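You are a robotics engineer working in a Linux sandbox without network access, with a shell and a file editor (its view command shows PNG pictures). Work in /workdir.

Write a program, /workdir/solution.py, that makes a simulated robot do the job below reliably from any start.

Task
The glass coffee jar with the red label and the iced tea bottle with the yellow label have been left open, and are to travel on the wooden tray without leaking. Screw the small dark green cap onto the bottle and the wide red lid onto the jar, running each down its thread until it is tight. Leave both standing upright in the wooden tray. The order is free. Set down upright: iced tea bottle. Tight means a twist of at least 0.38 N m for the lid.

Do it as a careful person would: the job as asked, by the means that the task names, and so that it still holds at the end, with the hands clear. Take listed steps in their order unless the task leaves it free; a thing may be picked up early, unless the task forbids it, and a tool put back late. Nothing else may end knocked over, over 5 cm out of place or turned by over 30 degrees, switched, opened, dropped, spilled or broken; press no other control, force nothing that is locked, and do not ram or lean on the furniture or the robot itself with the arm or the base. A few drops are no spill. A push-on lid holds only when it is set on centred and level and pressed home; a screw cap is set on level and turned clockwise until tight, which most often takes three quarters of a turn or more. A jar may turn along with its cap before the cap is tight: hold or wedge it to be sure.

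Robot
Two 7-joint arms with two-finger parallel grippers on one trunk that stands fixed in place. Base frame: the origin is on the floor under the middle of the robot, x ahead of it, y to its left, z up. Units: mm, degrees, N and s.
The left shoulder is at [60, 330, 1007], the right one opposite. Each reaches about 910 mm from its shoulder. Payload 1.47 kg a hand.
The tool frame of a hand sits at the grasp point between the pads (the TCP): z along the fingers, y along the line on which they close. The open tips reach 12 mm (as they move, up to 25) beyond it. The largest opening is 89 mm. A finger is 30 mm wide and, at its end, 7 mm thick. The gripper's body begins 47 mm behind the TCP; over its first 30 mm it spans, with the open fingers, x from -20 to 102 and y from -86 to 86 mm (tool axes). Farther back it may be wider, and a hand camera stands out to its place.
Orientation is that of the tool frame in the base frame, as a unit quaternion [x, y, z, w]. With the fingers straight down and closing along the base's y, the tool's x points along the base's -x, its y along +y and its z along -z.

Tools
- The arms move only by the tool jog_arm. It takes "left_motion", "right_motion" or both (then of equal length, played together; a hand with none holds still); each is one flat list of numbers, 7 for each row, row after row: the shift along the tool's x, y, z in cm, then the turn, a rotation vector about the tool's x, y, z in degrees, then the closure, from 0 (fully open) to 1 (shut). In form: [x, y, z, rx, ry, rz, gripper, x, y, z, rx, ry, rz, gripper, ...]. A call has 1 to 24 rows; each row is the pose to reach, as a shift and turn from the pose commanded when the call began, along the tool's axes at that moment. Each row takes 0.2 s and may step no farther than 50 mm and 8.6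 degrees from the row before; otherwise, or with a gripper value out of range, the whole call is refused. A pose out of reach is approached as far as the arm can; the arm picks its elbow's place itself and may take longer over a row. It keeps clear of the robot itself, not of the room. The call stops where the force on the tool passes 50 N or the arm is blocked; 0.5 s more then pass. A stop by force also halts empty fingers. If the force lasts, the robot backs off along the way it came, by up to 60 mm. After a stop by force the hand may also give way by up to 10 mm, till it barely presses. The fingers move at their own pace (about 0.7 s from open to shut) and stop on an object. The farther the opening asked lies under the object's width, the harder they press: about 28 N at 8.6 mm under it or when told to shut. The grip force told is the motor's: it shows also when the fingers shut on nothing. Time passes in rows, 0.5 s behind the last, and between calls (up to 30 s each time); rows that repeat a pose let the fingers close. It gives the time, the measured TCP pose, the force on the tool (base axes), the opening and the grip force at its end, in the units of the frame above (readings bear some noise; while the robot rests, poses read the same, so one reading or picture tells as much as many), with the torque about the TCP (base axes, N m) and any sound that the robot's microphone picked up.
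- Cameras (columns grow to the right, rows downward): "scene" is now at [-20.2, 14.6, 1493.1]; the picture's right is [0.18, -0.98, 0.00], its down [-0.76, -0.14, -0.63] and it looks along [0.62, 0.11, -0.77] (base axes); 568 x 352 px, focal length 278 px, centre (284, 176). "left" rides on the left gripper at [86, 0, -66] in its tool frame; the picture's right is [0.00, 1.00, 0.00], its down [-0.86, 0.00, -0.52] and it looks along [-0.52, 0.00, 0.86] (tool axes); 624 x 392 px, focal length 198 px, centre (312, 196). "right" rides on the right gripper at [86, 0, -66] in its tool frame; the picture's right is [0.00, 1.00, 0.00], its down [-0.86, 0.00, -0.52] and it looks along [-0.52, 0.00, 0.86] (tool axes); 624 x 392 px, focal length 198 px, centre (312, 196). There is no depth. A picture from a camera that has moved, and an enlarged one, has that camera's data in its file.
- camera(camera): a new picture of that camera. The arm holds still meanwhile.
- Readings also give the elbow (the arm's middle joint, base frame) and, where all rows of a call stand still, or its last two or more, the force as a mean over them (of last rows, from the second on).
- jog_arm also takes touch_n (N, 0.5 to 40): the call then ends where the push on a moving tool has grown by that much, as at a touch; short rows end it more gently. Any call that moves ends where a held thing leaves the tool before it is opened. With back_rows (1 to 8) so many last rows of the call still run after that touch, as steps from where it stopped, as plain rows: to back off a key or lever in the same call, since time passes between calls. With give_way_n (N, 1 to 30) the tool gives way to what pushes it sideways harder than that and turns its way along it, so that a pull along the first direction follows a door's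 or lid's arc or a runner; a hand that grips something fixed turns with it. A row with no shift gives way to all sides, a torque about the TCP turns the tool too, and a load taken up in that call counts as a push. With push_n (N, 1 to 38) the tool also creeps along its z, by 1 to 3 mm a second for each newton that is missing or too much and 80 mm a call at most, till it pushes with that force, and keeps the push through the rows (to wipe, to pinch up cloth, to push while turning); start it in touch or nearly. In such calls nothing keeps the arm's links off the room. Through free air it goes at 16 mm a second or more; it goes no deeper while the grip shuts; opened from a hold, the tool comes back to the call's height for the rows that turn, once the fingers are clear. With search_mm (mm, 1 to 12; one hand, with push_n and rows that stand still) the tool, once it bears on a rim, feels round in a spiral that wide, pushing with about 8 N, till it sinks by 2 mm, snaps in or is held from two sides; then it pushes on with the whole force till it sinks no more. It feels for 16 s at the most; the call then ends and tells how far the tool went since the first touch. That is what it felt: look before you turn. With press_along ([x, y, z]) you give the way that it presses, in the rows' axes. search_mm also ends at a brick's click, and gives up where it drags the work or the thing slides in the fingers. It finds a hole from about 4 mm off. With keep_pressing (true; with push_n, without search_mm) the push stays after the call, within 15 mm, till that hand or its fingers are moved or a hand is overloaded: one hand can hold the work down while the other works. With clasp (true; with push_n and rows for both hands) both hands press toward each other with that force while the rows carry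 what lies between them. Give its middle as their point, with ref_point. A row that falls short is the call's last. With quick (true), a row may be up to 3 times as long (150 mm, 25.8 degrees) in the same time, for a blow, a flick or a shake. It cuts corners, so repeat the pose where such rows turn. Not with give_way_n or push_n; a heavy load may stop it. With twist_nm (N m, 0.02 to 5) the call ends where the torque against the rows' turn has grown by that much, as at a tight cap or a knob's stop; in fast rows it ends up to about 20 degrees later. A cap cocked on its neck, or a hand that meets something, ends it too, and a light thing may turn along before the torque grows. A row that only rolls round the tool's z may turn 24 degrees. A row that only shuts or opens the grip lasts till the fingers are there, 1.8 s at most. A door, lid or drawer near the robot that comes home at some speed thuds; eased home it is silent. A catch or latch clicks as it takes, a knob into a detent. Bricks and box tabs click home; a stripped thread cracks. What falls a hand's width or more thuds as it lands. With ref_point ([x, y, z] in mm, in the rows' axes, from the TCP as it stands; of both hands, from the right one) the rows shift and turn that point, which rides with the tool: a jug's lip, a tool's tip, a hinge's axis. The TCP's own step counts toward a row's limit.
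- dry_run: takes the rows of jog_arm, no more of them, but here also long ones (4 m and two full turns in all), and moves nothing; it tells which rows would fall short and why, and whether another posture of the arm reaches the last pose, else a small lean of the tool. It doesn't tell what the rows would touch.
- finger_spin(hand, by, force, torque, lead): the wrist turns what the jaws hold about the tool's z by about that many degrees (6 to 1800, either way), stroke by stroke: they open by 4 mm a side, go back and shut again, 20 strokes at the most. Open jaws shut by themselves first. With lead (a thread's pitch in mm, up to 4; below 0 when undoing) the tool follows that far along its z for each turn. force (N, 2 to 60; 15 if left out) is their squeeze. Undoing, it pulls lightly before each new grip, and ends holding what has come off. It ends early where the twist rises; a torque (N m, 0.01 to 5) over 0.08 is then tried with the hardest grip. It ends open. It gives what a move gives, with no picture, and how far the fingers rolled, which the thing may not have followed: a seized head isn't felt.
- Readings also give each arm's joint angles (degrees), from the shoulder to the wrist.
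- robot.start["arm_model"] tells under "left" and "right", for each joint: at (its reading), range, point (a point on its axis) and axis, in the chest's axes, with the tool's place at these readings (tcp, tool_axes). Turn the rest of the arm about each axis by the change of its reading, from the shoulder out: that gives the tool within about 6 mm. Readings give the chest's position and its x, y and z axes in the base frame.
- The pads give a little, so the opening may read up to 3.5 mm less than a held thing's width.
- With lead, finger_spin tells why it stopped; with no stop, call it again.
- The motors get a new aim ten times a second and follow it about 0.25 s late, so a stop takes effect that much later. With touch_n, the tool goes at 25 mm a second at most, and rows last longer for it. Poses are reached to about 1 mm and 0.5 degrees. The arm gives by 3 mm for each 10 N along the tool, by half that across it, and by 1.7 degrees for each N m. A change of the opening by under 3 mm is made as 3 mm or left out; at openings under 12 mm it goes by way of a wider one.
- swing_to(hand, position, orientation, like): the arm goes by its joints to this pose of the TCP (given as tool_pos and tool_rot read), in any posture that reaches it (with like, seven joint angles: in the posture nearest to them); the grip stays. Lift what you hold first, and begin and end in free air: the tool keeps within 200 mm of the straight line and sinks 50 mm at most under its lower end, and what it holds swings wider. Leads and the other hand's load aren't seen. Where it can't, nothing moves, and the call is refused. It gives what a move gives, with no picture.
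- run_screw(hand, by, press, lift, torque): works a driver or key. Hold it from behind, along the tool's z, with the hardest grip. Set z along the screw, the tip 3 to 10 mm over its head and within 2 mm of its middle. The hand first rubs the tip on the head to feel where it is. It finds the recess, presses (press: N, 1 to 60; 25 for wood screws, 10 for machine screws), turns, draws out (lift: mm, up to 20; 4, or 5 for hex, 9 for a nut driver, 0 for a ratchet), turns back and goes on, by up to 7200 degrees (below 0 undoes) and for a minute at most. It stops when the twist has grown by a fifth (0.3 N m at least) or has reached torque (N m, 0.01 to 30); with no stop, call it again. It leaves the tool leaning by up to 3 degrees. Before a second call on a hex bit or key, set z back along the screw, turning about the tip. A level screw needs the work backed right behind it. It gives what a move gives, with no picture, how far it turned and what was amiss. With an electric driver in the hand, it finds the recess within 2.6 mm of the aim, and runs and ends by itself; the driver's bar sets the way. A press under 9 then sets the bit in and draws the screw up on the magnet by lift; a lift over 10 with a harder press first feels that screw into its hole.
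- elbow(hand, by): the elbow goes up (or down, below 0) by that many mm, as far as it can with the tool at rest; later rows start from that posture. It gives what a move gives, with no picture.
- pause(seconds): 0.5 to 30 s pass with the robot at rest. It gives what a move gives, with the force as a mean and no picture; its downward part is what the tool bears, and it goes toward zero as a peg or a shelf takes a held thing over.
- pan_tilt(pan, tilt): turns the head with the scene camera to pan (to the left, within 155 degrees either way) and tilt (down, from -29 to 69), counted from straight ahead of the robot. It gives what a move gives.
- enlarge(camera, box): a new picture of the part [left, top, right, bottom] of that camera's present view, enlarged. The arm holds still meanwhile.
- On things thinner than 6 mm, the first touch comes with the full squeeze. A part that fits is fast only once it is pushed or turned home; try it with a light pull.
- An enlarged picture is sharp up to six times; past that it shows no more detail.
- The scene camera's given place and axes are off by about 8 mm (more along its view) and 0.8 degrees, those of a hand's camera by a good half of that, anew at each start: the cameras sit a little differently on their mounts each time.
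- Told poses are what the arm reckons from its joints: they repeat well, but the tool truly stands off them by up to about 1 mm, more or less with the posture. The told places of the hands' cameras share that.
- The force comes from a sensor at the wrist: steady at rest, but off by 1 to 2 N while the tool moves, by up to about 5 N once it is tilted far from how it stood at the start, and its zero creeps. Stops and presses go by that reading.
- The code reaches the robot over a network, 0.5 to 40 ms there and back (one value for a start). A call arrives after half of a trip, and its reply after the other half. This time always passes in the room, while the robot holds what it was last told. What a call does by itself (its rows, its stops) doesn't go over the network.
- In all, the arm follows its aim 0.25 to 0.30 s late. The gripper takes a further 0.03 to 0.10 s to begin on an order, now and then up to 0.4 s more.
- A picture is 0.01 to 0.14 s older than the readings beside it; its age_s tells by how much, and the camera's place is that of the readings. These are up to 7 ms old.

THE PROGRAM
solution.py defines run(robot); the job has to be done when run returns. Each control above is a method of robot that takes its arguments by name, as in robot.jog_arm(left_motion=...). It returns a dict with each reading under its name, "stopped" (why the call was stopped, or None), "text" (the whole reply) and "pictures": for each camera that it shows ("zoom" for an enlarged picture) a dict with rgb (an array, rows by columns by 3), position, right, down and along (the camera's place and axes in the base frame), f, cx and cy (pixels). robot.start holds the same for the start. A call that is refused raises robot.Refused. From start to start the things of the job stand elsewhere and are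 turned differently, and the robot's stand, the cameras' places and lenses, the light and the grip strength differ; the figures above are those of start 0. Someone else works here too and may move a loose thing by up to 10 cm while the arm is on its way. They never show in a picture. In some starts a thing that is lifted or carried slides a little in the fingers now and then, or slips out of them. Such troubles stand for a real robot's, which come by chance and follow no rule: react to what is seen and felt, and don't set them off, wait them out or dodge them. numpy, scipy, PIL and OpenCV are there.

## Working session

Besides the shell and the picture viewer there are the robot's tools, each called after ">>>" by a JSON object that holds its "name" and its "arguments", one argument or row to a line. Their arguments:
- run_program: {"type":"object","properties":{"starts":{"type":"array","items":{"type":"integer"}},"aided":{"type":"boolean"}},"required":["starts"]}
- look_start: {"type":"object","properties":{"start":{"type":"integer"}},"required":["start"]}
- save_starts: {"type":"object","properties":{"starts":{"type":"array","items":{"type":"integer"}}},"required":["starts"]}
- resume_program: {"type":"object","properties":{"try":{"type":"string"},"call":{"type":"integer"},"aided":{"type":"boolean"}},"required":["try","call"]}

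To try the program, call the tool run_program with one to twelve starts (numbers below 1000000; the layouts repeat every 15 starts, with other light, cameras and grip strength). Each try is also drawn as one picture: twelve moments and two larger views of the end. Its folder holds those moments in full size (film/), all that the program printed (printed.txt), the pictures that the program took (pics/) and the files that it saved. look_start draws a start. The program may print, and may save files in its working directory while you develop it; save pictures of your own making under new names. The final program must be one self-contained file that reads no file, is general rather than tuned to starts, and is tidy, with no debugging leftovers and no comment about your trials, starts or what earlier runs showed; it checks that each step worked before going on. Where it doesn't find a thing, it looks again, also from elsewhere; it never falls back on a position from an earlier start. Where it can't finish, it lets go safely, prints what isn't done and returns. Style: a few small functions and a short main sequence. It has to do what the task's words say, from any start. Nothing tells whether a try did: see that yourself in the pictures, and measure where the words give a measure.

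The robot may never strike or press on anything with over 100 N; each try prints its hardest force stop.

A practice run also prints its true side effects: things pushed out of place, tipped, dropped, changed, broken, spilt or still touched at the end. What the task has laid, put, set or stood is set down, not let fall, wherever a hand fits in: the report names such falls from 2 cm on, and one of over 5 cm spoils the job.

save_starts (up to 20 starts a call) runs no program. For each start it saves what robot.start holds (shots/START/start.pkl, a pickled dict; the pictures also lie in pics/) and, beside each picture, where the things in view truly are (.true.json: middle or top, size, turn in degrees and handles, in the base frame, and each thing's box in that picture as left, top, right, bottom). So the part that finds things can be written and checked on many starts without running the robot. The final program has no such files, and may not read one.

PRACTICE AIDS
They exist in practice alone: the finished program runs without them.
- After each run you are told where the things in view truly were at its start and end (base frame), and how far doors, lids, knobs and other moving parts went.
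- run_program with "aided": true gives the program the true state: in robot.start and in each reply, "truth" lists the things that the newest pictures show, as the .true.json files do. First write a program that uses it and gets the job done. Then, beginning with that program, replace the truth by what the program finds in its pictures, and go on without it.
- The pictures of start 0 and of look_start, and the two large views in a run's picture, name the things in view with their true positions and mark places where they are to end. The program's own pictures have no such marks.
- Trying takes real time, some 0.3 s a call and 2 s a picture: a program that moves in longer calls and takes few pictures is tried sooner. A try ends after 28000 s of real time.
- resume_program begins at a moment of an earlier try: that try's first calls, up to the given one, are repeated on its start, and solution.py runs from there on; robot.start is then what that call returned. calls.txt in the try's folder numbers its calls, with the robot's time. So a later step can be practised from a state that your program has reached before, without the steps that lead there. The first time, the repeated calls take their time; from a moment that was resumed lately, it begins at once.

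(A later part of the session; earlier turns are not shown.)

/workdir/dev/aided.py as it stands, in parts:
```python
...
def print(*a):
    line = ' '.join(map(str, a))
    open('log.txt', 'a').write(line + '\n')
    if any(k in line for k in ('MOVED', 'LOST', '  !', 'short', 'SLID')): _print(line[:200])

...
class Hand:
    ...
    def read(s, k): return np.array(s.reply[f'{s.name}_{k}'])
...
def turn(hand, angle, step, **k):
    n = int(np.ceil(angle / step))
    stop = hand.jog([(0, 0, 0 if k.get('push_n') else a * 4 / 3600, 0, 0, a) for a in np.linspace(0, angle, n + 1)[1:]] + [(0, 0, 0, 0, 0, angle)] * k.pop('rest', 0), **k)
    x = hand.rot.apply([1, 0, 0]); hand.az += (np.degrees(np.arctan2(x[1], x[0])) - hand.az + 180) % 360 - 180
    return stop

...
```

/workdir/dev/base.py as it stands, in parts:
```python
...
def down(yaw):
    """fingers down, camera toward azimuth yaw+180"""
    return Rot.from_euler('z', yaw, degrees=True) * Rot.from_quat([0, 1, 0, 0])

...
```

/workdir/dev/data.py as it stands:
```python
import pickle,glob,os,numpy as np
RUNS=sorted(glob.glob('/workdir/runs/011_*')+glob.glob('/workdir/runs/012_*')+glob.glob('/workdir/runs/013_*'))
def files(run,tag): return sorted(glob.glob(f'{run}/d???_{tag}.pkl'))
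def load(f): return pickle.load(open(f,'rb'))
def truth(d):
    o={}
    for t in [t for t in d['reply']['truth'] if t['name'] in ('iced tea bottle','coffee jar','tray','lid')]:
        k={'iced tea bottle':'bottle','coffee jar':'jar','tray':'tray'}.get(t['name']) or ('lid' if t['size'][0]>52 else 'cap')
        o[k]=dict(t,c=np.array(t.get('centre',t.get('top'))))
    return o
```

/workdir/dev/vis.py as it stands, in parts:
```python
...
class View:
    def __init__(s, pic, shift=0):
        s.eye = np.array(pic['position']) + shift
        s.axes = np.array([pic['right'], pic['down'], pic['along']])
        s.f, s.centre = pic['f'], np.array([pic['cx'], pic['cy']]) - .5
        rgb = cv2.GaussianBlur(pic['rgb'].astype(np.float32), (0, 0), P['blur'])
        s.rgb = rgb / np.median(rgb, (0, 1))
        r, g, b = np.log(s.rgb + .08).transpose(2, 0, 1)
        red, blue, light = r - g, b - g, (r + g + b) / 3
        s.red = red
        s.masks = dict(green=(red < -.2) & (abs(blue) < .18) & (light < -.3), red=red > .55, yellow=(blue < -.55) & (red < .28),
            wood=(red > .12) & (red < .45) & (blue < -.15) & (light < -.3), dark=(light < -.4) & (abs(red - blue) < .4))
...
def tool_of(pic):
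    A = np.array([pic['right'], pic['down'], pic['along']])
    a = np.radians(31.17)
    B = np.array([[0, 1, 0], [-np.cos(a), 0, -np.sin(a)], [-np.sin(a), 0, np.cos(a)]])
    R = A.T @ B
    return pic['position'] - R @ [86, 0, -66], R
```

```bash
cd /workdir && python3 - <<'EOF'
import sys; sys.path.insert(0,'dev')
from data import *
for r in RUNS:
    for f in files(r,'end'):
        T=truth(load(f)); print(r[-8:],T['cap']['foot_top_z'],T['lid']['foot_top_z'],T['bottle']['foot_top_z'], round(load(files(r,'i_full')[0])['pic']['f']))
EOF
cat > dev/part1.py <<'EOF'
"""Screw the caps onto the iced tea bottle and the coffee jar, then stand both in the tray.

One hand holds a vessel from the side while the other sets the cap on and turns it tight;
that hand then carries the vessel to the tray. Units: mm, degrees, N and N m.
"""
from collections import namedtuple
from contextlib import contextmanager

import cv2
import numpy as np
from scipy.spatial.transform import Rotation

UP = np.array([0., 0., 1.])
TABLE = 900.
WORK_AREA = np.array([540., 0., TABLE]), (300, 460, 0)   # middle and half extent
TRAY_SIZE, TRAY_FLOOR, TRAY_WALL, TRAY_HANDLE = np.array([460., 310.]), 9., 45., 62.
CLEAR = 270.     # a height over the table at which a hand passes above the vessels
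OPEN = 89.
FINGER = [(15, 51.8, -7), (15, 51.8, 11), (15, 44.5, 11), (-15, 44.5, 11), (-15, 44.5, -25)]

# profile: (height, radius) from the foot up; rings: label edges;
# patch: a colour that fills at least this share of the thing between two heights.
Shape = namedtuple('Shape', 'name radius profile rings patch')
CAP = Shape('green cap', 20.5, ((0, 19.6), (14, 19.3)), (), ('green', .8, 5, 14))
LID = Shape('red lid', 33., ((0, 32.4), (24, 31.4)), (), ('red', .8, 5, 24))
BOTTLE = Shape('iced tea bottle', 33.,
               ((2, 29), (12, 32.8), (115, 32.8), (130, 31), (175, 17.8), (202, 17.3)),
               (52.5, 116.5), ('yellow', .08, 30, 110))
JAR = Shape('coffee jar', 40.,
            ((4, 37.5), (12, 39.7), (42, 39.7), (62, 36), (88, 40), (110, 39.3), (120, 36.5),
             (132, 30.5), (162.5, 29.8)), (), ('dark', .7, 70, 120))

# seat, home: height of the cap's rim when it is set on, and when it is run down.
Job = namedtuple('Job', 'vessel cap seat home side')
JOBS = Job(BOTTLE, CAP, 194.5, 191.5, 'right'), Job(JAR, LID, 143.6, 141., 'left')
Tray = namedtuple('Tray', 'middle yaw')


class Trouble(Exception):
    """A step did not work."""


# ---------------------------------------------------------------- geometry

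def heading(azimuth):
    return np.array([np.cos(np.radians(azimuth)), np.sin(np.radians(azimuth)), 0.])


def level(point, height):
    """The point at a given height over the table."""
    return np.array([point[0], point[1], TABLE + height])


def apart(a, b):
    return np.linalg.norm((a - b)[..., :2], axis=-1)


def grid(middle, span, step):
    axes = np.meshgrid(*(np.arange(-s, s + step / 2, step) for s in span), indexing='ij')
    return middle + np.stack(axes, -1).reshape(-1, 3)


def spread(corners, count):
    """Evenly spaced points along a polyline."""
    corners = np.array(corners, float)
    run = np.r_[0, np.cumsum(np.linalg.norm(np.diff(corners, axis=0), axis=1))]
    return np.stack([np.interp(np.linspace(0, run[-1], count), run, c) for c in corners.T], -1)


# ---------------------------------------------------------------- seeing

class View:
    """A picture, white-balanced on the table, with the camera that took it."""

    def __init__(self, picture, shift=0):
        self.eye = np.array(picture['position']) + shift
        self.axes = np.array([picture['right'], picture['down'], picture['along']])
        self.focal, self.centre = picture['f'], np.array([picture['cx'], picture['cy']]) - .5
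        rgb = cv2.GaussianBlur(picture['rgb'].astype(np.float32), (0, 0), .7)
        self.rgb = rgb / (np.median(rgb, (0, 1)) + .01)
        r, g, b = np.log(self.rgb + .08).transpose(2, 0, 1)
        red, blue, light = r - g, b - g, (r + g + b) / 3
        self.masks = {'green': (red < -.2) & (abs(blue) < .18) & (light < -.3),
                      'red': red > .55,
                      'yellow': (blue < -.3) & (red < .08 - .15 * blue),
                      'wood': (red > .14) & (red < .45) & (blue < -.15) & (light < -.3),
                      'dark': (light < -.4) & (abs(red - blue) < .4)}

    def project(self, points):
        local = (points - self.eye) @ self.axes.T
        return self.centre + self.focal * local[..., :2] / np.maximum(local[..., 2:], 1)

    @staticmethod
    def sample(image, pixels, border=cv2.BORDER_REPLICATE):
        parts = np.array_split(pixels.astype(np.float32), len(pixels) // 30000 + 1)
        return np.concatenate([cv2.remap(image, p, None, cv2.INTER_LINEAR, borderMode=border)
                               for p in parts])

    def shows(self, colour, points):
        mask = self.masks[colour].astype(np.float32)
        return self.sample(mask, self.project(points), cv2.BORDER_CONSTANT)

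    def edge(self, lines, reach, calm=0.):
        """How well each line in space lies on an edge; calm asks for a plain outer side."""
        pixels = self.project(lines)
        normal = np.diff(pixels, axis=1)[..., ::-1] * [-1, 1]
        length = np.linalg.norm(normal, axis=-1) + 1e-9
        middle, out = (pixels[:, 1:] + pixels[:, :-1]) / 2, normal * reach / length[..., None]

        def contrast(a, b):
            step = self.sample(self.rgb, middle + a * out) - self.sample(self.rgb, middle + b * out)
            return 1 - .7 / (abs(step).sum(-1) + .7)
        score = contrast(-1, 1) - (calm * contrast(3, 5) if calm else 0)
        return (score * length).sum(1) / length.sum(1)


def outlines(view, profile, feet, count=40):
    """Silhouettes of an upright round thing at each foot: near arc, side, far arc, side."""
    height, radius = spread(profile, count).T
    x, y, z = (view.eye - feet).T[..., None]
    side = (radius + np.gradient(radius, height) * (z - height)) / np.hypot(x, y)
    side, sweep = np.arccos(side.clip(-1, 1)), np.linspace(-1, 1, count)
    angle = np.arctan2(y, x) + np.hstack(
        [side[:, :1] * sweep, side, np.pi + (np.pi - side[:, -1:]) * sweep, -side[:, ::-1]])
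    height, radius = (np.r_[[v[0]] * count, v, [v[-1]] * count, v[::-1]] for v in (height, radius))
    parts = np.broadcast_arrays(radius * np.cos(angle), radius * np.sin(angle), height)
    return feet[:, None] + np.stack(parts, -1)


def colouring(view, shape, feet):
    """For each foot, from 0 to 1, whether the thing's colour shows where it should."""
    colour, share, low, high = shape.patch
    k = np.arange(40)
    radius = .8 * shape.radius * np.sqrt(k * .37 % 1)
    inside = np.c_[radius * np.cos(k * 2.4), radius * np.sin(k * 2.4), np.linspace(low, high, 40)]
    return np.minimum(view.shows(colour, feet[:, None] + inside).mean(1) / share, 1)


def match(view, shape, guess, span):
    """The foot near the guess at which the shape fits the picture best, and its score."""
    step = 2 * np.linalg.norm(guess - view.eye) / view.focal
    feet = grid(guess, span, step)
    colour = colouring(view, shape, feet)
    if colour.max() < .5:
        return guess, 0.
    feet, colour = feet[colour >= .5], colour[colour >= .5]
    for reach in 2.5, 1.2, 1:
        score = view.edge(outlines(view, shape.profile, feet), reach, calm=.7)
        for height in shape.rings:
            ring = outlines(view, ((height, shape.radius), (height + 1, shape.radius)), feet)
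            score += .35 * view.edge(ring[:, :ring.shape[1] // 4], reach)
        best = (score * colour).argmax()
        foot, colour = feet[best], 1
        feet, step = grid(foot, np.sign(span) * 2 * step, step / 3), step / 3
    return foot, score[best]


def find_tray(view):
    """The tray's pose, from the part of the table that looks wooden at foot and rim height."""
    step = 5.
    x, y = np.meshgrid(np.arange(350, 1200, step), np.arange(-550, 550, step))
    wood = np.minimum(*(view.shows('wood', np.dstack([x, y, 0 * x + TABLE + h])) for h in (0, TRAY_WALL)))
    offsets = np.dstack(np.meshgrid(*[np.arange(-320, 321, step)] * 2))
    fits = []
    for yaw in np.arange(0, 180, 3.):
        axes = np.array([heading(yaw)[:2], heading(yaw + 90)[:2]])
        beyond = (abs(offsets @ axes.T) - TRAY_SIZE / 2).max(-1)
        inner, outer = beyond < 0, (beyond >= 0) & (beyond < 40)
        kernel = inner / inner.sum() - outer / outer.sum()
        score = cv2.filter2D(wood, -1, kernel, borderType=cv2.BORDER_CONSTANT)
        best = np.unravel_index(score.argmax(), score.shape)
        fits.append((score[best], Tray(level((x[best], y[best]), TRAY_FLOOR), yaw)))
    score, tray = max(fits, key=lambda fit: fit[0])
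    return tray, score


def camera_shift(view, tcp, turn):
    """How far a hand camera is off its told place (tool axes), judged by the open fingers."""
    fingers = [(spread(FINGER, 50) * [1, side, 1])[::side] for side in (1, -1)]
    shift = np.zeros(3)
    for span, step, reach in (18, 1.5, 2.5), (2.4, .4, 1), (.3, .1, 1):
        shifts = grid(shift, [span] * 3, step)
        score = sum(view.edge(tcp + (f - shifts[:, None]) @ turn.T, reach) for f in fingers) / 2
        shift = shifts[score.argmax()]
    return shift, score.max()
EOF
cat > dev/t6.py <<'EOF'
import sys,time; sys.path.insert(0,'dev')
from data import *; from part1 import *; from vis import tool_of
import part1
np.set_printoptions(precision=1,suppress=True,linewidth=200)
def recal():
    CAL={}
    for r in RUNS:
        for f in files(r,'i_park'):
            d=load(f); CAL[r,d['cam']],q=camera_shift(View(d['pic']),*tool_of(d['pic']))
            if q<.55: print('cal',r,q)
    pickle.dump(CAL,open('dev/cal.pkl','wb'))
if 'cal' in sys.argv: recal()
CAL=pickle.load(open('dev/cal.pkl','rb'))
rng=np.random.default_rng(1)
SH=dict(cap=(CAP,7.4),lid=(LID,13),bottle=(BOTTLE,101.5),jar=(JAR,81.5))
def views(tag):
    for r in RUNS:
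        for f in files(r,tag):
            d=load(f); p=d['pic']; tcp,R=tool_of(p)
            if d['cam']=='scene': yield r,View(p),truth(d),np.eye(3)
            else: yield r,View(p,R@CAL[r,d['cam']]),truth(d),R
def foot_of(T,k):
    foot=T[k]['c']-[0,0,SH[k][1]]
    if foot[2]<905: foot[2]=900
    return foot
def test(tag,k,span=(25,25,0),show=False):
    E=[];t0=time.time()
    for r,v,T,R in views(tag):
        if k not in T: continue
        foot=foot_of(T,k)
        g,q=match(v,SH[k][0],foot+rng.uniform(-.5,.5,3)*span,span)
        E.append(np.r_[R.T@(g-foot),q*10])
        if show: print(r[-10:],E[-1])
    E=np.array(E); print(f'{tag:10s}{k:7s}',len(E),'mean',E.mean(0),'sd',E.std(0),'min',E.min(0),'max',E.max(0),'t %.2f'%((time.time()-t0)/len(E)))
def margin(tag,k,whole=True,span=130):
    out=[];t0=time.time(); orig=part1.colouring
    for r,v,T,R in views(tag):
        if k not in T: continue
        foot=foot_of(T,k); mid,sp=(level(WORK_AREA[0],foot[2]-900),WORK_AREA[1]) if whole else (foot,(span,span,0))
        g,q=match(v,SH[k][0],mid,sp)
        part1.colouring=lambda v,s,f: orig(v,s,f)*(apart(f,g if apart(g,foot)<40 else foot)>50)
        g2,q2=match(v,SH[k][0],mid,sp); part1.colouring=orig
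        out.append((apart(g,foot),q*10,q2*10))
        if out[-1][0]>30: print('   wrong',r[-10:],g,foot,round(q,2))
    o=np.array(out); print(f'{tag:10s}{k:7s}',len(o),'err',o[:,0].max().round(),'true',np.sort(o[:,1])[:4],'false',np.sort(o[:,2])[-4:],'t %.2f'%((time.time()-t0)/len(o)/2))
if __name__=='__main__':
  for t,k in (('i_','cap'),('c_','lid')):
    for tag in ('caphigh','caplow','capat','caplift','wait','nhigh','chigh','cnear','placed'): test(t+tag,k)
    for tag in ('caplift','wait','nhigh'): test(t+tag,k,(6,6,6))
  for t,k in (('i_','bottle'),('c_','jar')):
    for tag in ('vhigh','vpre','vnear'): test(t+tag,k)
  for k in SH:
    for tag in ('i_full','i_scene'): margin(tag,k)
EOF
python3 dev/t6.py cal
```

```text
cal /workdir/runs/012_start4 0.531626565591348
i_caphigh cap     21 mean [ 0.2 -0.3  0.   4.6] sd [1.2 1.2 0.  0.3] min [-1.5 -2.  -0.   4.2] max [2.3 3.1 0.  5.1] t 0.02
i_caplow  cap     21 mean [ 0.5 -0.1  0.   4.7] sd [0.5 0.4 0.  0.2] min [-0.4 -0.7 -0.   4.4] max [1.3 0.7 0.  5.2] t 0.03
i_capat   cap     21 mean [ 0.4 -0.1  0.   4.7] sd [0.3 0.3 0.  0.3] min [ 0.1 -0.6 -0.   4. ] max [1.6 0.4 0.  5.4] t 0.04
i_caplift cap     21 mean [ 0.5 -0.2  0.   4.6] sd [0.6 0.5 0.  0.3] min [-0.5 -1.  -0.   3.7] max [1.5 0.8 0.  5. ] t 0.04
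i_wait    cap     8 mean [ 0.2 -0.5  0.   2.9] sd [0.8 0.7 0.  0.4] min [-1.5 -1.5 -0.   2.4] max [1.3 0.4 0.  3.4] t 0.05
i_nhigh   cap     20 mean [ 0.3 -0.2  0.   3.7] sd [0.8 0.7 0.  0.5] min [-1.4 -1.8 -0.   2.7] max [1.9 0.9 0.  4.6] t 0.05
i_chigh   cap     17 mean [ 0.4 -0.3  0.4  4.6] sd [0.5 0.8 0.5 0.7] min [-0.6 -2.2 -0.6  3.3] max [1.5 0.9 1.5 5.5] t 0.03
i_cnear   cap     17 mean [ 0.4 -0.4  0.4  4.3] sd [0.6 0.7 0.6 0.8] min [-0.6 -1.3 -0.6  2.9] max [1.3 0.6 1.3 5.5] t 0.03
i_placed  cap     17 mean [-0.3 -0.2 -0.3  3.2] sd [0.6 0.8 0.6 0.3] min [-1.5 -1.2 -1.5  2.4] max [0.4 1.8 0.4 3.6] t 0.03
i_caplift cap     21 mean [ 1.3 -0.2 -0.8  4.7] sd [0.8 0.5 0.8 0.4] min [-0.6 -1.3 -2.2  3.7] max [2.5 0.7 1.6 5.2] t 0.17
i_wait    cap     8 mean [ 4.7 -0.6 -3.4  3.3] sd [2.9 0.6 2.3 0.2] min [ 0.4 -1.6 -6.   3.1] max [8.8 0.4 0.5 3.8] t 0.17
i_nhigh   cap     20 mean [ 1.5 -0.1 -1.1  3.9] sd [0.6 0.6 0.6 0.5] min [ 0.6 -1.5 -2.3  2.9] max [2.6 0.9 0.3 4.9] t 0.17
c_caphigh lid     17 mean [ 0.4  0.7 -0.   3.7] sd [1.2 1.2 0.  0.3] min [-1.5 -0.8 -0.   3.1] max [3.4 4.  0.  4.5] t 0.02
c_caplow  lid     17 mean [ 0.1  0.2 -0.   4.3] sd [0.7 0.5 0.  0.5] min [-0.8 -0.6 -0.   2.8] max [1.7 1.1 0.  5.3] t 0.04
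c_capat   lid     17 mean [-0.2  0.1  0.   3.7] sd [0.7 0.9 0.  0.7] min [-2.  -1.4 -0.   2.7] max [1.1 1.6 0.  5.4] t 0.06
c_caplift lid     17 mean [0.2 0.1 0.  3.8] sd [0.8 0.8 0.  0.6] min [-1.  -1.6 -0.   2.4] max [1.9 1.8 0.  4.7] t 0.06
c_wait    lid     6 mean [-0.3  0.  -0.   3.9] sd [0.9 0.5 0.  0.4] min [-1.4 -0.6 -0.   3.3] max [1.5 0.7 0.  4.6] t 0.07
c_nhigh   lid     17 mean [-0.6  0.2  0.   3.8] sd [1.  0.8 0.  0.7] min [-3.4 -1.4 -0.   2.2] max [0.6 1.1 0.  4.7] t 0.07
c_chigh   lid     17 mean [-1.2  0.5 -1.2  3.2] sd [1.8 0.9 1.8 0.5] min [-4.7 -0.8 -4.7  2.3] max [1.3 3.1 1.3 4. ] t 0.03
c_cnear   lid     17 mean [-0.   0.3 -0.   3.8] sd [0.7 0.9 0.7 0.6] min [-1.1 -0.7 -1.1  2.7] max [1.3 2.8 1.3 4.6] t 0.04
c_placed  lid     17 mean [-0.2  0.5 -0.2  2.1] sd [0.5 1.1 0.5 0.3] min [-0.8 -0.6 -0.7  1.5] max [1.2 4.2 1.2 2.8] t 0.03
c_caplift lid     17 mean [ 1.1  0.1 -1.1  4.4] sd [0.8 0.7 0.4 0.5] min [-0.6 -0.9 -2.2  3.5] max [ 2.3  1.6 -0.5  5.2] t 0.16
c_wait    lid     6 mean [ 0.8 -0.1 -1.4  4.7] sd [0.9 0.3 0.4 0.2] min [-0.  -0.6 -1.8  4.3] max [ 2.7  0.3 -0.8  5. ] t 0.19
c_nhigh   lid     17 mean [ 0.7  0.1 -1.3  4.7] sd [0.7 0.9 0.4 0.3] min [-1.4 -1.5 -2.   4.3] max [ 1.7  1.5 -0.5  5.2] t 0.19
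i_vhigh   bottle  20 mean [ 0.   1.  -0.3  5.1] sd [0.  1.5 1.4 0.5] min [-0.  -1.6 -3.4  4.2] max [0.  4.4 2.6 6.2] t 0.03
i_vpre    bottle  20 mean [ 0.   0.4 -0.2  6.7] sd [0.  1.1 1.  0.5] min [-0.  -1.1 -2.4  5.4] max [0.  3.4 2.1 7.6] t 0.05
i_vnear   bottle  20 mean [ 0.   0.3 -0.   5.8] sd [0.  0.9 0.8 0.5] min [-0.  -0.7 -1.1  4.6] max [0.  2.3 1.6 6.4] t 0.05
c_vhigh   jar     17 mean [-0.  -0.3  0.3  2.9] sd [0.  1.4 1.5 0.5] min [-0.  -3.  -3.5  2.1] max [0.  3.  3.1 4. ] t 0.02
c_vpre    jar     17 mean [-0.  -0.   1.   4.1] sd [0.  0.8 1.1 0.4] min [-0.  -1.5 -0.6  3.2] max [0.  1.5 2.9 4.9] t 0.03
c_vnear   jar     17 mean [ 0.  -0.  -0.3  3.6] sd [0.  0.6 0.8 0.5] min [-0.  -1.3 -1.8  2.7] max [0.  1.5 1.3 4.5] t 0.04
i_full    cap     21 err 21.0 true [5.6 5.6 5.8 5.8] false [2.1 2.3 2.3 2.5] t 0.04
i_scene   cap     21 err 22.0 true [5.3 5.3 5.4 5.4] false [0. 0. 0. 0.] t 0.10
i_full    lid     21 err 24.0 true [5.  5.1 5.3 5.3] false [2.9 2.9 2.9 3.3] t 0.04
i_scene   lid     21 err 24.0 true [4.6 4.7 4.7 4.8] false [2.3 2.4 2.5 2.6] t 0.11
i_full    bottle  21 err 19.0 true [5.8 5.9 6.  6.2] false [4.5 4.6 5.1 5.3] t 0.08
i_scene   bottle  21 err 19.0 true [5.4 5.7 5.8 6.1] false [3.6 3.8 3.8 4.2] t 0.22
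   wrong 012_start3 [450.7 -31.1 900. ] [572. 181. 900.] 0.23
   wrong _start1018 [480.8 -60.8 900. ] [571. 132. 900.] 0.25
   wrong _start1019 [380.3  61.3 900. ] [420.  77. 900.] 0.18
i_full    jar     21 err 244.0 true [1.8 2.3 2.5 2.7] false [2.4 2.5 2.5 2.6] t 0.06
i_scene   jar     21 err 23.0 true [2.3 2.6 2.6 2.7] false [2.  2.  2.1 2.2] t 0.19Traceback (most recent call last):
  File "<stdin>", line 5, in <module>
KeyError: 'lid'
```

```bash
cd /workdir && cat > dev/t7.py <<'EOF'
import sys; sys.path.insert(0,'dev')
from t6 import *
tag=sys.argv[1]; ims=[]; orig=part1.colouring
for r,v,T,R in views(tag):
    a=np.clip(v.rgb*110,0,255).astype(np.uint8)
    m=a.copy()//3
    for c,col in dict(dark=(90,90,200),wood=(150,90,30),yellow=(255,255,0),red=(255,0,0),green=(0,255,200)).items(): m[v.masks[c]]=col
    for k,col in (('jar',(255,0,255)),('bottle',(0,255,0))):
        foot=foot_of(T,k)
        part1.colouring=lambda v,s,f: orig(v,s,f)*(apart(f,foot)>60)
        g,q=match(v,SH[k][0],*WORK_AREA); part1.colouring=orig
        if q: cv2.polylines(m,[v.project(outlines(v,SH[k][0].profile,g[None]))[0].round().astype(np.int32)],True,col,1)
    tray,q=find_tray(v); print(r[-8:],tray.middle-T['tray']['c'],(tray.yaw-T['tray']['yaw']+90)%180-90,round(q,2))
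    ims.append(m[40:300,40:520])
ims=ims[:12]
cv2.imwrite('v.png',np.vstack([np.hstack(ims[i:i+3]) for i in range(0,12,3)])[...,::-1])
EOF
python3 dev/t7.py i_scene
```

```text
1_start1 [-17.  -7.   0.] 0.0 0.69
2_start0 [-25. -15.   0.] 0.0 0.71
_start10 [39. 14.  0.] 0.0 0.76
_start11 [19.  3.  0.] -1.0 0.88
_start12 [-8. 23.  0.] 2.0 0.78
2_start2 [ 16. -15.   0.] 2.0 0.91
2_start3 [ 18. -15.   0.] 0.0 0.76
2_start4 [-16.  -3.   0.] 3.0 0.82
2_start5 [-7.  0.  0.] 1.0 0.67
2_start6 [ 7. 10.  0.] 0.0 0.74
2_start7 [107. -16.   0.] 0.0 0.28
2_start8 [-15.  14.   0.] 0.0 0.8
2_start9 [10. -3.  0.] 0.0 0.9
tart1010 [18.  0.  0.] 1.0 0.74
tart1011 [-13.  15.   0.] 0.0 0.71
tart1018 [22.  5.  0.] 3.0 0.78
tart1019 [21. -5.  0.] 0.0 0.78
art20003 [15. -6.  0.] 0.0 0.71
art20004 [10.  2.  0.] 0.0 0.9
art31415 [-7. -5.  0.] 1.0 0.76
start777 [ 7. -7.  0.] 2.0 0.8
```

View /workdir/v.png

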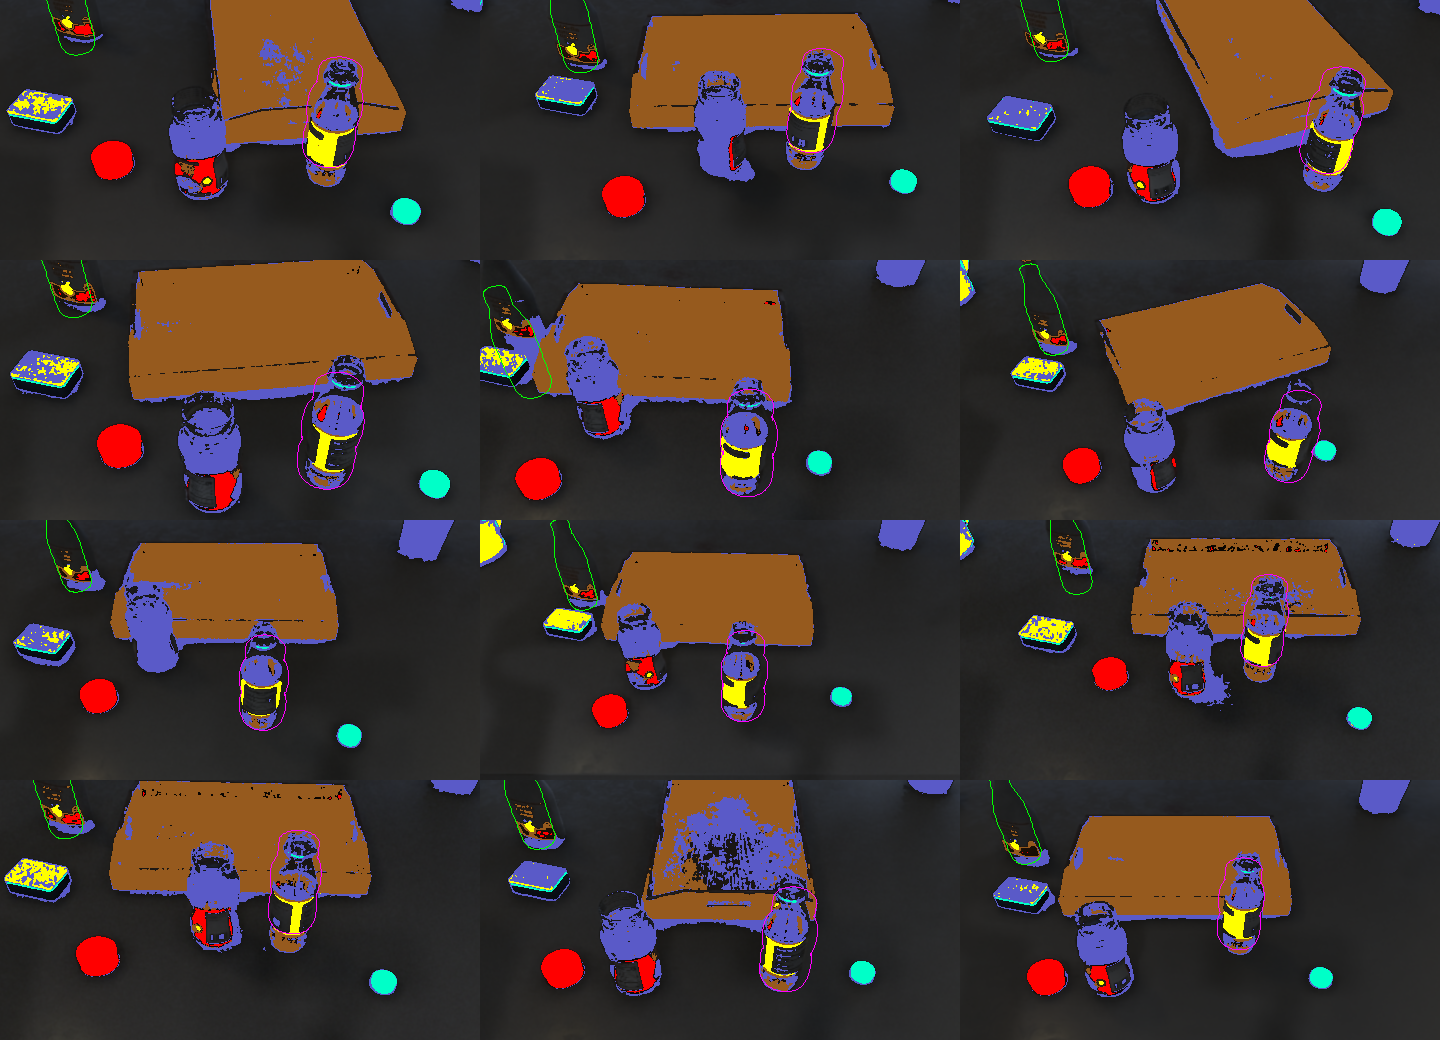

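```bash
cd /workdir && python3 - <<'EOF'
s=open('dev/part1.py').read()
s=s.replace("""# patch: a colour that fills at least this share of the thing between two heights.
Shape = namedtuple('Shape', 'name radius profile rings patch')
CAP = Shape('green cap', 20.5, ((0, 19.6), (14, 19.3)), (), ('green', .8, 5, 14))
LID = Shape('red lid', 33., ((0, 32.4), (24, 31.4)), (), ('red', .8, 5, 24))""",
"""# patches: (colour, from height, to height, share of the picture that is too little, and enough).
Shape = namedtuple('Shape', 'name radius profile rings patches')
CAP = Shape('green cap', 20.5, ((0, 19.6), (14, 19.3)), (), [('green', 5, 14, .3, .8)])
LID = Shape('red lid', 33., ((0, 32.4), (24, 31.4)), (), [('red', 5, 24, .4, .9)])""")
s=s.replace("(52.5, 116.5), ('yellow', .08, 30, 110))","(52.5, 116.5), [('yellow', 30, 110, 0, .08), ('dark', 110, 125, .1, .4)])")
s=s.replace("(), ('dark', .7, 70, 120))","(), [('dark', 70, 115, .5, .9), ('yellow', 30, 110, .2, .05)])")
i=s.index("    colour, share, low, high = shape.patch"); j=s.index("def match")
s=s[:i]+'''    k, score = np.arange(40), 1
    radius = .8 * shape.radius * np.sqrt(k * .37 % 1)
    for colour, low, high, none, full in shape.patches:
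        inside = np.c_[radius * np.cos(k * 2.4), radius * np.sin(k * 2.4), np.linspace(low, high, 40)]
        share = view.shows(colour, feet[:, None] + inside).mean(1)
        score *= np.clip((share - none) / (full - none), 0, 1)
    return score


'''+s[j:]
s=s.replace("'yellow': (blue < -.3) & (red < .08 - .15 * blue),","'yellow': (blue < -.3) & (red > -.05) & (red < .08 - .15 * blue),")
s=s.replace("'wood': (red > .14) & (red < .45) & (blue < -.15) & (light < -.3),","'wood': (red > .07) & (red < .45) & (red - blue > .15) & (light < -.15),")
s=s.replace("'dark': (light < -.4) & (abs(red - blue) < .4)}","'dark': (light < -.35) & (abs(red - blue) < .45)}")
s=s.replace("return foot, score[best]","return foot, score[best] * colouring(view, shape, foot[None])[0]")
open('dev/part1.py','w').write(s)
EOF
python3 - <<'EOF'
import sys; sys.path.insert(0,'dev')
from t6 import *
for k in SH:
    for tag in ('i_full','i_scene','i_park'): margin(tag,k)
for t,k in (('i_','bottle'),('c_','jar')):
    for tag in ('vhigh','vpre','vnear'): margin(t+tag,k,False)
for t,k in (('i_','cap'),('c_','lid')):
    for tag in ('caphigh','caplow','chigh','cnear','placed'): margin(t+tag,k,False)
    for tag in (t+'scene2','end'): margin(tag,k)
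for tag in ('i_full','i_scene','i_scene2','c_scene2','i_park','i_chigh','i_over','c_over','i_otherover','c_otherover','end'):
    E=[]
    for r,v,T,R in views(tag):
        if 'tray' not in T: continue
        tray,q=find_tray(v); E.append([apart(tray.middle,T['tray']['c']),abs((tray.yaw-T['tray']['yaw']+90)%180-90),q*10])
    E=np.array(E); print(tag,len(E),'worst',*E[np.argsort(-E[:,0])[:4]],'scores',np.sort(E[:,2])[:3])
EOF
```

```text
i_full    cap     21 err 21.0 true [5.6 5.6 5.8 5.8] false [0.  0.  0.  0.1] t 0.04
i_scene   cap     21 err 22.0 true [5.3 5.3 5.4 5.4] false [0. 0. 0. 0.] t 0.10
   wrong 12_start11 [540.   0. 900.] [ 390. -270.  900.] 0.0
   wrong 12_start12 [540.   0. 900.] [ 440. -170.  900.] 0.0
   wrong 012_start3 [540.   0. 900.] [ 390. -170.  900.] 0.0
   wrong 012_start4 [540.   0. 900.] [ 490. -220.  900.] 0.0
   wrong 012_start7 [540.   0. 900.] [ 440. -220.  900.] 0.0
   wrong _start1018 [540.   0. 900.] [ 440. -170.  900.] 0.0
   wrong start20004 [540.   0. 900.] [ 440. -270.  900.] 0.0
i_park    cap     42 err 309.0 true [0. 0. 0. 0.] false [0. 0. 0. 0.] t 0.04
i_full    lid     21 err 24.0 true [5.  5.1 5.3 5.3] false [0.  0.  0.  0.8] t 0.04
i_scene   lid     21 err 24.0 true [4.6 4.7 4.7 4.8] false [0.3 0.5 0.7 0.7] t 0.10
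   wrong 011_start1 [540.   0. 900.] [539. 220. 900.] 0.0
   wrong 12_start10 [540.   0. 900.] [452. 170. 900.] 0.0
   wrong 012_start2 [400.  103.2 900. ] [408. 220. 900.] 0.12
   wrong 012_start4 [540.   0. 900.] [452. 220. 900.] 0.0
   wrong 012_start5 [540.   0. 900.] [543. 170. 900.] 0.0
   wrong 012_start7 [540.   0. 900.] [440. 266. 900.] 0.0
   wrong 012_start8 [540.   0. 900.] [440. 261. 900.] 0.0
   wrong 012_start9 [540.   0. 900.] [440. 128. 900.] 0.0
   wrong _start1010 [540.   0. 900.] [543. 170. 900.] 0.0
   wrong _start1019 [540.   0. 900.] [382. 220. 900.] 0.0
   wrong start20003 [540.   0. 900.] [440. 261. 900.] 0.0
   wrong start20004 [540.   0. 900.] [440. 128. 900.] 0.0
   wrong start31415 [540.   0. 900.] [543. 170. 900.] 0.0
i_park    lid     42 err 284.0 true [0. 0. 0. 0.] false [0.  0.7 0.9 1.2] t 0.04
i_full    bottle  21 err 19.0 true [2.6 5.8 5.9 6. ] false [2.5 2.8 2.8 3.4] t 0.08
i_scene   bottle  21 err 19.0 true [5.4 5.7 5.8 6.1] false [2.1 2.2 2.4 2.5] t 0.23
   wrong 12_start10 [540.   0. 900.] [ 479. -190.  900.] 0.0
   wrong start20004 [451.6  33.  900. ] [ 370. -149.  900.] 0.0
i_park    bottle  42 err 200.0 true [0.  0.  3.9 4. ] false [1.  1.1 1.2 1.4] t 0.08
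i_full    jar     21 err 23.0 true [2.7 2.7 2.7 2.8] false [1.6 1.7 1.7 1.8] t 0.10
i_scene   jar     21 err 23.0 true [2.3 2.6 2.6 2.7] false [1.3 1.4 1.4 1.7] t 0.31
   wrong 12_start12 [ 251.3 -386.2  900. ] [525. 193. 900.] 0.13
   wrong 012_start4 [ 251.3 -297.5  900. ] [549. 164. 900.] 0.16
   wrong 012_start6 [608.4 359.2 900. ] [541.  41. 900.] 0.17
   wrong 012_start6 [ 236.  -392.9  900. ] [541.  41. 900.] 0.15
   wrong 012_start8 [438.5 116.1 900. ] [440. 151. 900.] 0.18
   wrong _start1011 [ 245.3 -296.3  900. ] [541.  41. 900.] 0.16
   wrong 3_start777 [ 240.7 -394.   900. ] [525. 193. 900.] 0.12
i_park    jar     42 err 652.0 true [0.9 1.2 1.3 1.4] false [1.7 1.7 1.7 1.8] t 0.13
i_vhigh   bottle  20 err 4.0 true [0.  3.3 4.2 4.2] false [0. 0. 0. 0.] t 0.05
i_vpre    bottle  20 err 3.0 true [4.1 4.3 5.1 5.4] false [3.8 3.9 3.9 4.3] t 0.18
i_vnear   bottle  20 err 2.0 true [2.6 4.6 5.1 5.3] false [3.6 3.7 3.7 3.9] t 0.18
c_vhigh   jar     17 err 3.0 true [1.6 1.9 2.  2.1] false [1.  1.1 1.1 1.2] t 0.04
c_vpre    jar     17 err 4.0 true [3.1 3.3 3.5 3.6] false [0.5 0.5 0.6 1. ] t 0.08
c_vnear   jar     17 err 2.0 true [2.7 2.8 3.  3. ] false [0.5 0.6 0.7 0.8] t 0.09
i_caphigh cap     21 err 3.0 true [4.2 4.2 4.2 4.3] false [0. 0. 0. 0.] t 0.03
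i_caplow  cap     21 err 1.0 true [0.  4.3 4.4 4.4] false [0. 0. 0. 0.] t 0.09
i_chigh   cap     17 err 2.0 true [3.3 3.4 3.9 4. ] false [0. 0. 0. 0.] t 0.04
i_cnear   cap     17 err 2.0 true [2.9 3.3 3.4 3.5] false [0. 0. 0. 0.] t 0.07
i_placed  cap     17 err 2.0 true [2.4 2.7 3.  3. ] false [0. 0. 0. 0.] t 0.08
i_scene2  cap     17 err 21.0 true [1.8 1.8 2.  2.1] false [0.  0.  0.  1.2] t 0.18
   wrong 12_start11 [ 728.5 -131.1 1100.6] [ 697.  -134.  1100.6] 0.5
end       cap     8 err 32.0 true [2.1 2.8 3.4 4. ] false [0.  0.  0.  1.2] t 0.19
c_caphigh lid     17 err 5.0 true [3.1 3.2 3.3 3.4] false [0. 0. 0. 0.] t 0.03
   wrong _start1018 [544.6 138.2 900. ] [503. 270. 900.] 0.03
c_caplow  lid     17 err 138.0 true [0.  0.  0.3 0.7] false [0.6 0.7 1.  1.1] t 0.10
c_chigh   lid     17 err 7.0 true [2.3 2.4 2.6 2.7] false [0. 0. 0. 0.] t 0.04
c_cnear   lid     17 err 4.0 true [2.7 2.8 3.  3.2] false [0. 0. 0. 0.] t 0.08
c_placed  lid     17 err 4.0 true [1.5 1.6 1.7 2. ] false [0. 0. 0. 0.] t 0.07
c_scene2  lid     17 err 23.0 true [1.9 2.3 2.5 2.6] false [0. 0. 0. 0.] t 0.16
   wrong 012_start8 [ 681.6  133.6 1050. ] [ 711.  125. 1050.] 0.07
end       lid     5 err 31.0 true [0.  0.3 0.7 1.5] false [0. 0. 0. 0.] t 0.18
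i_full 21 worst [29.2  0.   8. ] [24.2  1.   8.3] [23.4  0.   7.9] [22.6  3.   7.9] scores [7.6 7.8 7.8]
i_scene 21 worst [42.4  0.   7.5] [29.2  0.   7.8] [27.5  3.   7.9] [24.2  1.   8.5] scores [7.5 7.7 7.8]
i_scene2 17 worst [42.4  0.   7.4] [29.2  0.   7.7] [25.3  1.   8.2] [24.2  3.   7.7] scores [7.4 7.6 7.7]
c_scene2 17 worst [29.2  0.   7.4] [24.2  0.   8.4] [24.2  3.   7. ] [23.   1.   7.7] scores [6.6 6.8 7. ]
i_park 42 worst [228.    0.    4.7] [211.6  72.    3.7] [211.2  84.    3.7] [197.3  15.    3.3] scores [2.6 2.8 2.9]
i_chigh 17 worst [10.3  1.   9.1] [9.4 0.  8.7] [9.4 0.  8.7] [8.2 2.  8.7] scores [8.5 8.6 8.7]
i_over 17 worst [20.2  0.   6.6] [19.4  0.   7.2] [17.5  0.   6.8] [15.1  3.   6.6] scores [6.4 6.5 6.6]
c_over 17 worst [62.8 24.   4.9] [16.  0.  7.] [13.3  0.   6.5] [12.8  3.   5.3] scores [4.9 5.2 5.3]
i_otherover 17 worst [211.2  84.    3.5] [182.5  72.    3.7] [150.8  90.    4.4] [140.5   0.    4. ] scores [3.2 3.5 3.7]
c_otherover 17 worst [179.9  84.    3.2] [154.9  90.    3.5] [145.6  72.    4.1] [103.7   2.    4.7] scores [2.9 3.2 3.2]
end 17 worst [25.   0.   7.3] [23.   1.   6.3] [21.5  0.   7.3] [20.8  0.   6.2] scores [4.8 5.4 6.2]
```

```bash
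cd /workdir && cat > dev/t8.py <<'EOF'
import sys; sys.path.insert(0,'dev')
from t6 import *
L=[]
for tag,k in [('c_caplow','lid'),('c_capat','lid'),('c_wait','lid'),('c_nhigh','lid'),('c_placed','lid'),('end','lid'),('i_caplow','cap'),('i_capat','cap'),('i_wait','cap'),('i_nhigh','cap'),('i_vhigh','bottle'),('i_vnear','bottle'),('c_vhigh','jar')]:
    o=[]
    for r,v,T,R in views(tag):
        if k not in T: continue
        foot=foot_of(T,k); c=colouring(v,SH[k][0],grid(foot,(0,0,0) if tag!='end' else (30,30,0),5)).max()
        q=v.project(foot+[0,0,10]).astype(int); px=np.log(v.rgb[q[1]-3:q[1]+3,q[0]-3:q[0]+3].mean((0,1))+.08)
        o.append((c,r,v,px))
    o.sort(key=lambda a:a[0]); print(tag,[(round(float(a[0]),2),a[1][-5:],np.round([a[3][0]-a[3][1],a[3][2]-a[3][1],a[3].mean()],2).tolist()) for a in o[:4]])
    L+=[a for a in o[:2] if a[0]<.75]
ims=[cv2.resize(np.clip(a[2].rgb*100,0,255).astype(np.uint8),(468,294)) for a in L][:12]
while len(ims)%3: ims.append(ims[0]*0)
cv2.imwrite('v.png',np.vstack([np.hstack(ims[i:i+3]) for i in range(0,len(ims),3)])[...,::-1])
EOF
python3 dev/t8.py
```

```text
c_caplow [(0.0, 't1011', [0.46000000834465027, 0.019999999552965164, -0.12999999523162842]), (0.0, 't1018', [0.4399999976158142, 0.10999999940395355, -0.11999999731779099]), (0.05, 'art11', [0.49000000953674316, 0.07000000029802322, -0.1899999976158142]), (0.28, 'tart0', [0.5600000023841858, 0.07000000029802322, -0.25999999046325684])]
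c_capat [(0.14, 't1018', [0.7400000095367432, 0.07000000029802322, -0.6899999976158142]), (0.22, 'tart1', [0.2800000011920929, 0.05000000074505806, -0.33000001311302185]), (0.29, 'art11', [0.6200000047683716, 0.07999999821186066, -0.5]), (0.33, 'tart2', [0.5099999904632568, 0.07000000029802322, -0.3799999952316284])]
c_wait [(1.0, 't1011', [1.0099999904632568, -0.029999999329447746, -1.3600000143051147]), (1.0, 't1018', [1.090000033378601, -0.09000000357627869, -1.340000033378601]), (1.0, 't1019', [0.9700000286102295, -0.05000000074505806, -1.1699999570846558]), (1.0, '20003', [1.0099999904632568, -0.05999999865889549, -1.25])]
c_nhigh [(1.0, 'tart1', [0.8199999928474426, -0.05000000074505806, -1.2000000476837158]), (1.0, 'tart0', [0.8500000238418579, -0.029999999329447746, -1.0099999904632568]), (1.0, 'art10', [1.0399999618530273, -0.0, -1.2100000381469727]), (1.0, 'art11', [0.9599999785423279, -0.07999999821186066, -1.1200000047683716])]
c_placed [(1.0, 'tart1', [1.100000023841858, -0.10999999940395355, -1.0399999618530273]), (1.0, 'tart0', [1.0499999523162842, -0.07000000029802322, -0.9399999976158142]), (1.0, 'art10', [1.1200000047683716, -0.07999999821186066, -0.8399999737739563]), (1.0, 'art11', [1.0499999523162842, -0.05999999865889549, -0.8999999761581421])]
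end [(0.56, 'tart8', [0.5, 0.20000000298023224, -0.41999998688697815]), (0.74, 'art12', [0.47999998927116394, 0.1599999964237213, -0.4399999976158142]), (0.76, '20003', [0.9800000190734863, -0.05000000074505806, -1.0]), (0.82, 'rt777', [0.6299999952316284, 0.09000000357627869, -0.5400000214576721])]
i_caplow [(0.1, 'tart9', [-0.23999999463558197, 0.05999999865889549, -0.18000000715255737]), (0.89, 'art10', [-0.1899999976158142, -0.09000000357627869, -0.7099999785423279]), (0.9, 'tart3', [-0.25, 0.05000000074505806, -0.5199999809265137]), (1.0, 'tart1', [-0.47999998927116394, 0.029999999329447746, -0.8999999761581421])]
i_capat [(0.44, 'tart9', [-0.1899999976158142, 0.07999999821186066, -0.1599999964237213]), (0.5, 'tart3', [-0.17000000178813934, 0.05000000074505806, -0.46000000834465027]), (0.52, 'tart7', [-0.18000000715255737, 0.0, -0.6299999952316284]), (0.7, 'art10', [-0.1899999976158142, -0.10000000149011612, -0.7900000214576721])]
i_wait [(1.0, 't1010', [-0.27000001072883606, 0.05999999865889549, -0.9900000095367432]), (1.0, 't1011', [-0.30000001192092896, 0.009999999776482582, -1.0499999523162842]), (1.0, 't1018', [-0.36000001430511475, 0.03999999910593033, -1.059999942779541]), (1.0, 't1019', [-0.2800000011920929, 0.05000000074505806, -0.9300000071525574])]
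i_nhigh [(1.0, 'tart1', [-0.2800000011920929, -0.029999999329447746, -1.0]), (1.0, 'tart0', [-0.3799999952316284, 0.09000000357627869, -1.090000033378601]), (1.0, 'art10', [-0.3400000035762787, 0.029999999329447746, -0.9100000262260437]), (1.0, 'art11', [-0.4099999964237213, -0.029999999329447746, -1.309999942779541])]
i_vhigh [(0.0, 'tart5', [0.05999999865889549, -0.05000000074505806, 0.17000000178813934]), (0.48, 'tart8', [0.20999999344348907, -0.800000011920929, -0.25]), (0.79, 'tart3', [0.0, -0.029999999329447746, 0.12999999523162842]), (1.0, 'tart1', [0.20000000298023224, -0.8399999737739563, -0.28999999165534973])]
i_vnear [(0.42, 'tart3', [0.009999999776482582, -0.029999999329447746, -0.05999999865889549]), (1.0, 'tart1', [0.23000000417232513, -0.8799999952316284, -0.5799999833106995]), (1.0, 'tart0', [0.03999999910593033, -0.07000000029802322, 0.3100000023841858]), (1.0, 'art10', [0.009999999776482582, -0.05999999865889549, -0.11999999731779099])]
c_vhigh [(0.58, 'tart4', [0.18000000715255737, -0.11999999731779099, -0.4000000059604645]), (0.8, 'tart0', [0.14000000059604645, -0.10999999940395355, -0.7200000286102295]), (0.85, 'tart2', [0.10000000149011612, -0.09000000357627869, -0.5899999737739563]), (0.86, 'rt777', [0.23000000417232513, -0.09000000357627869, -0.9900000095367432])]
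```

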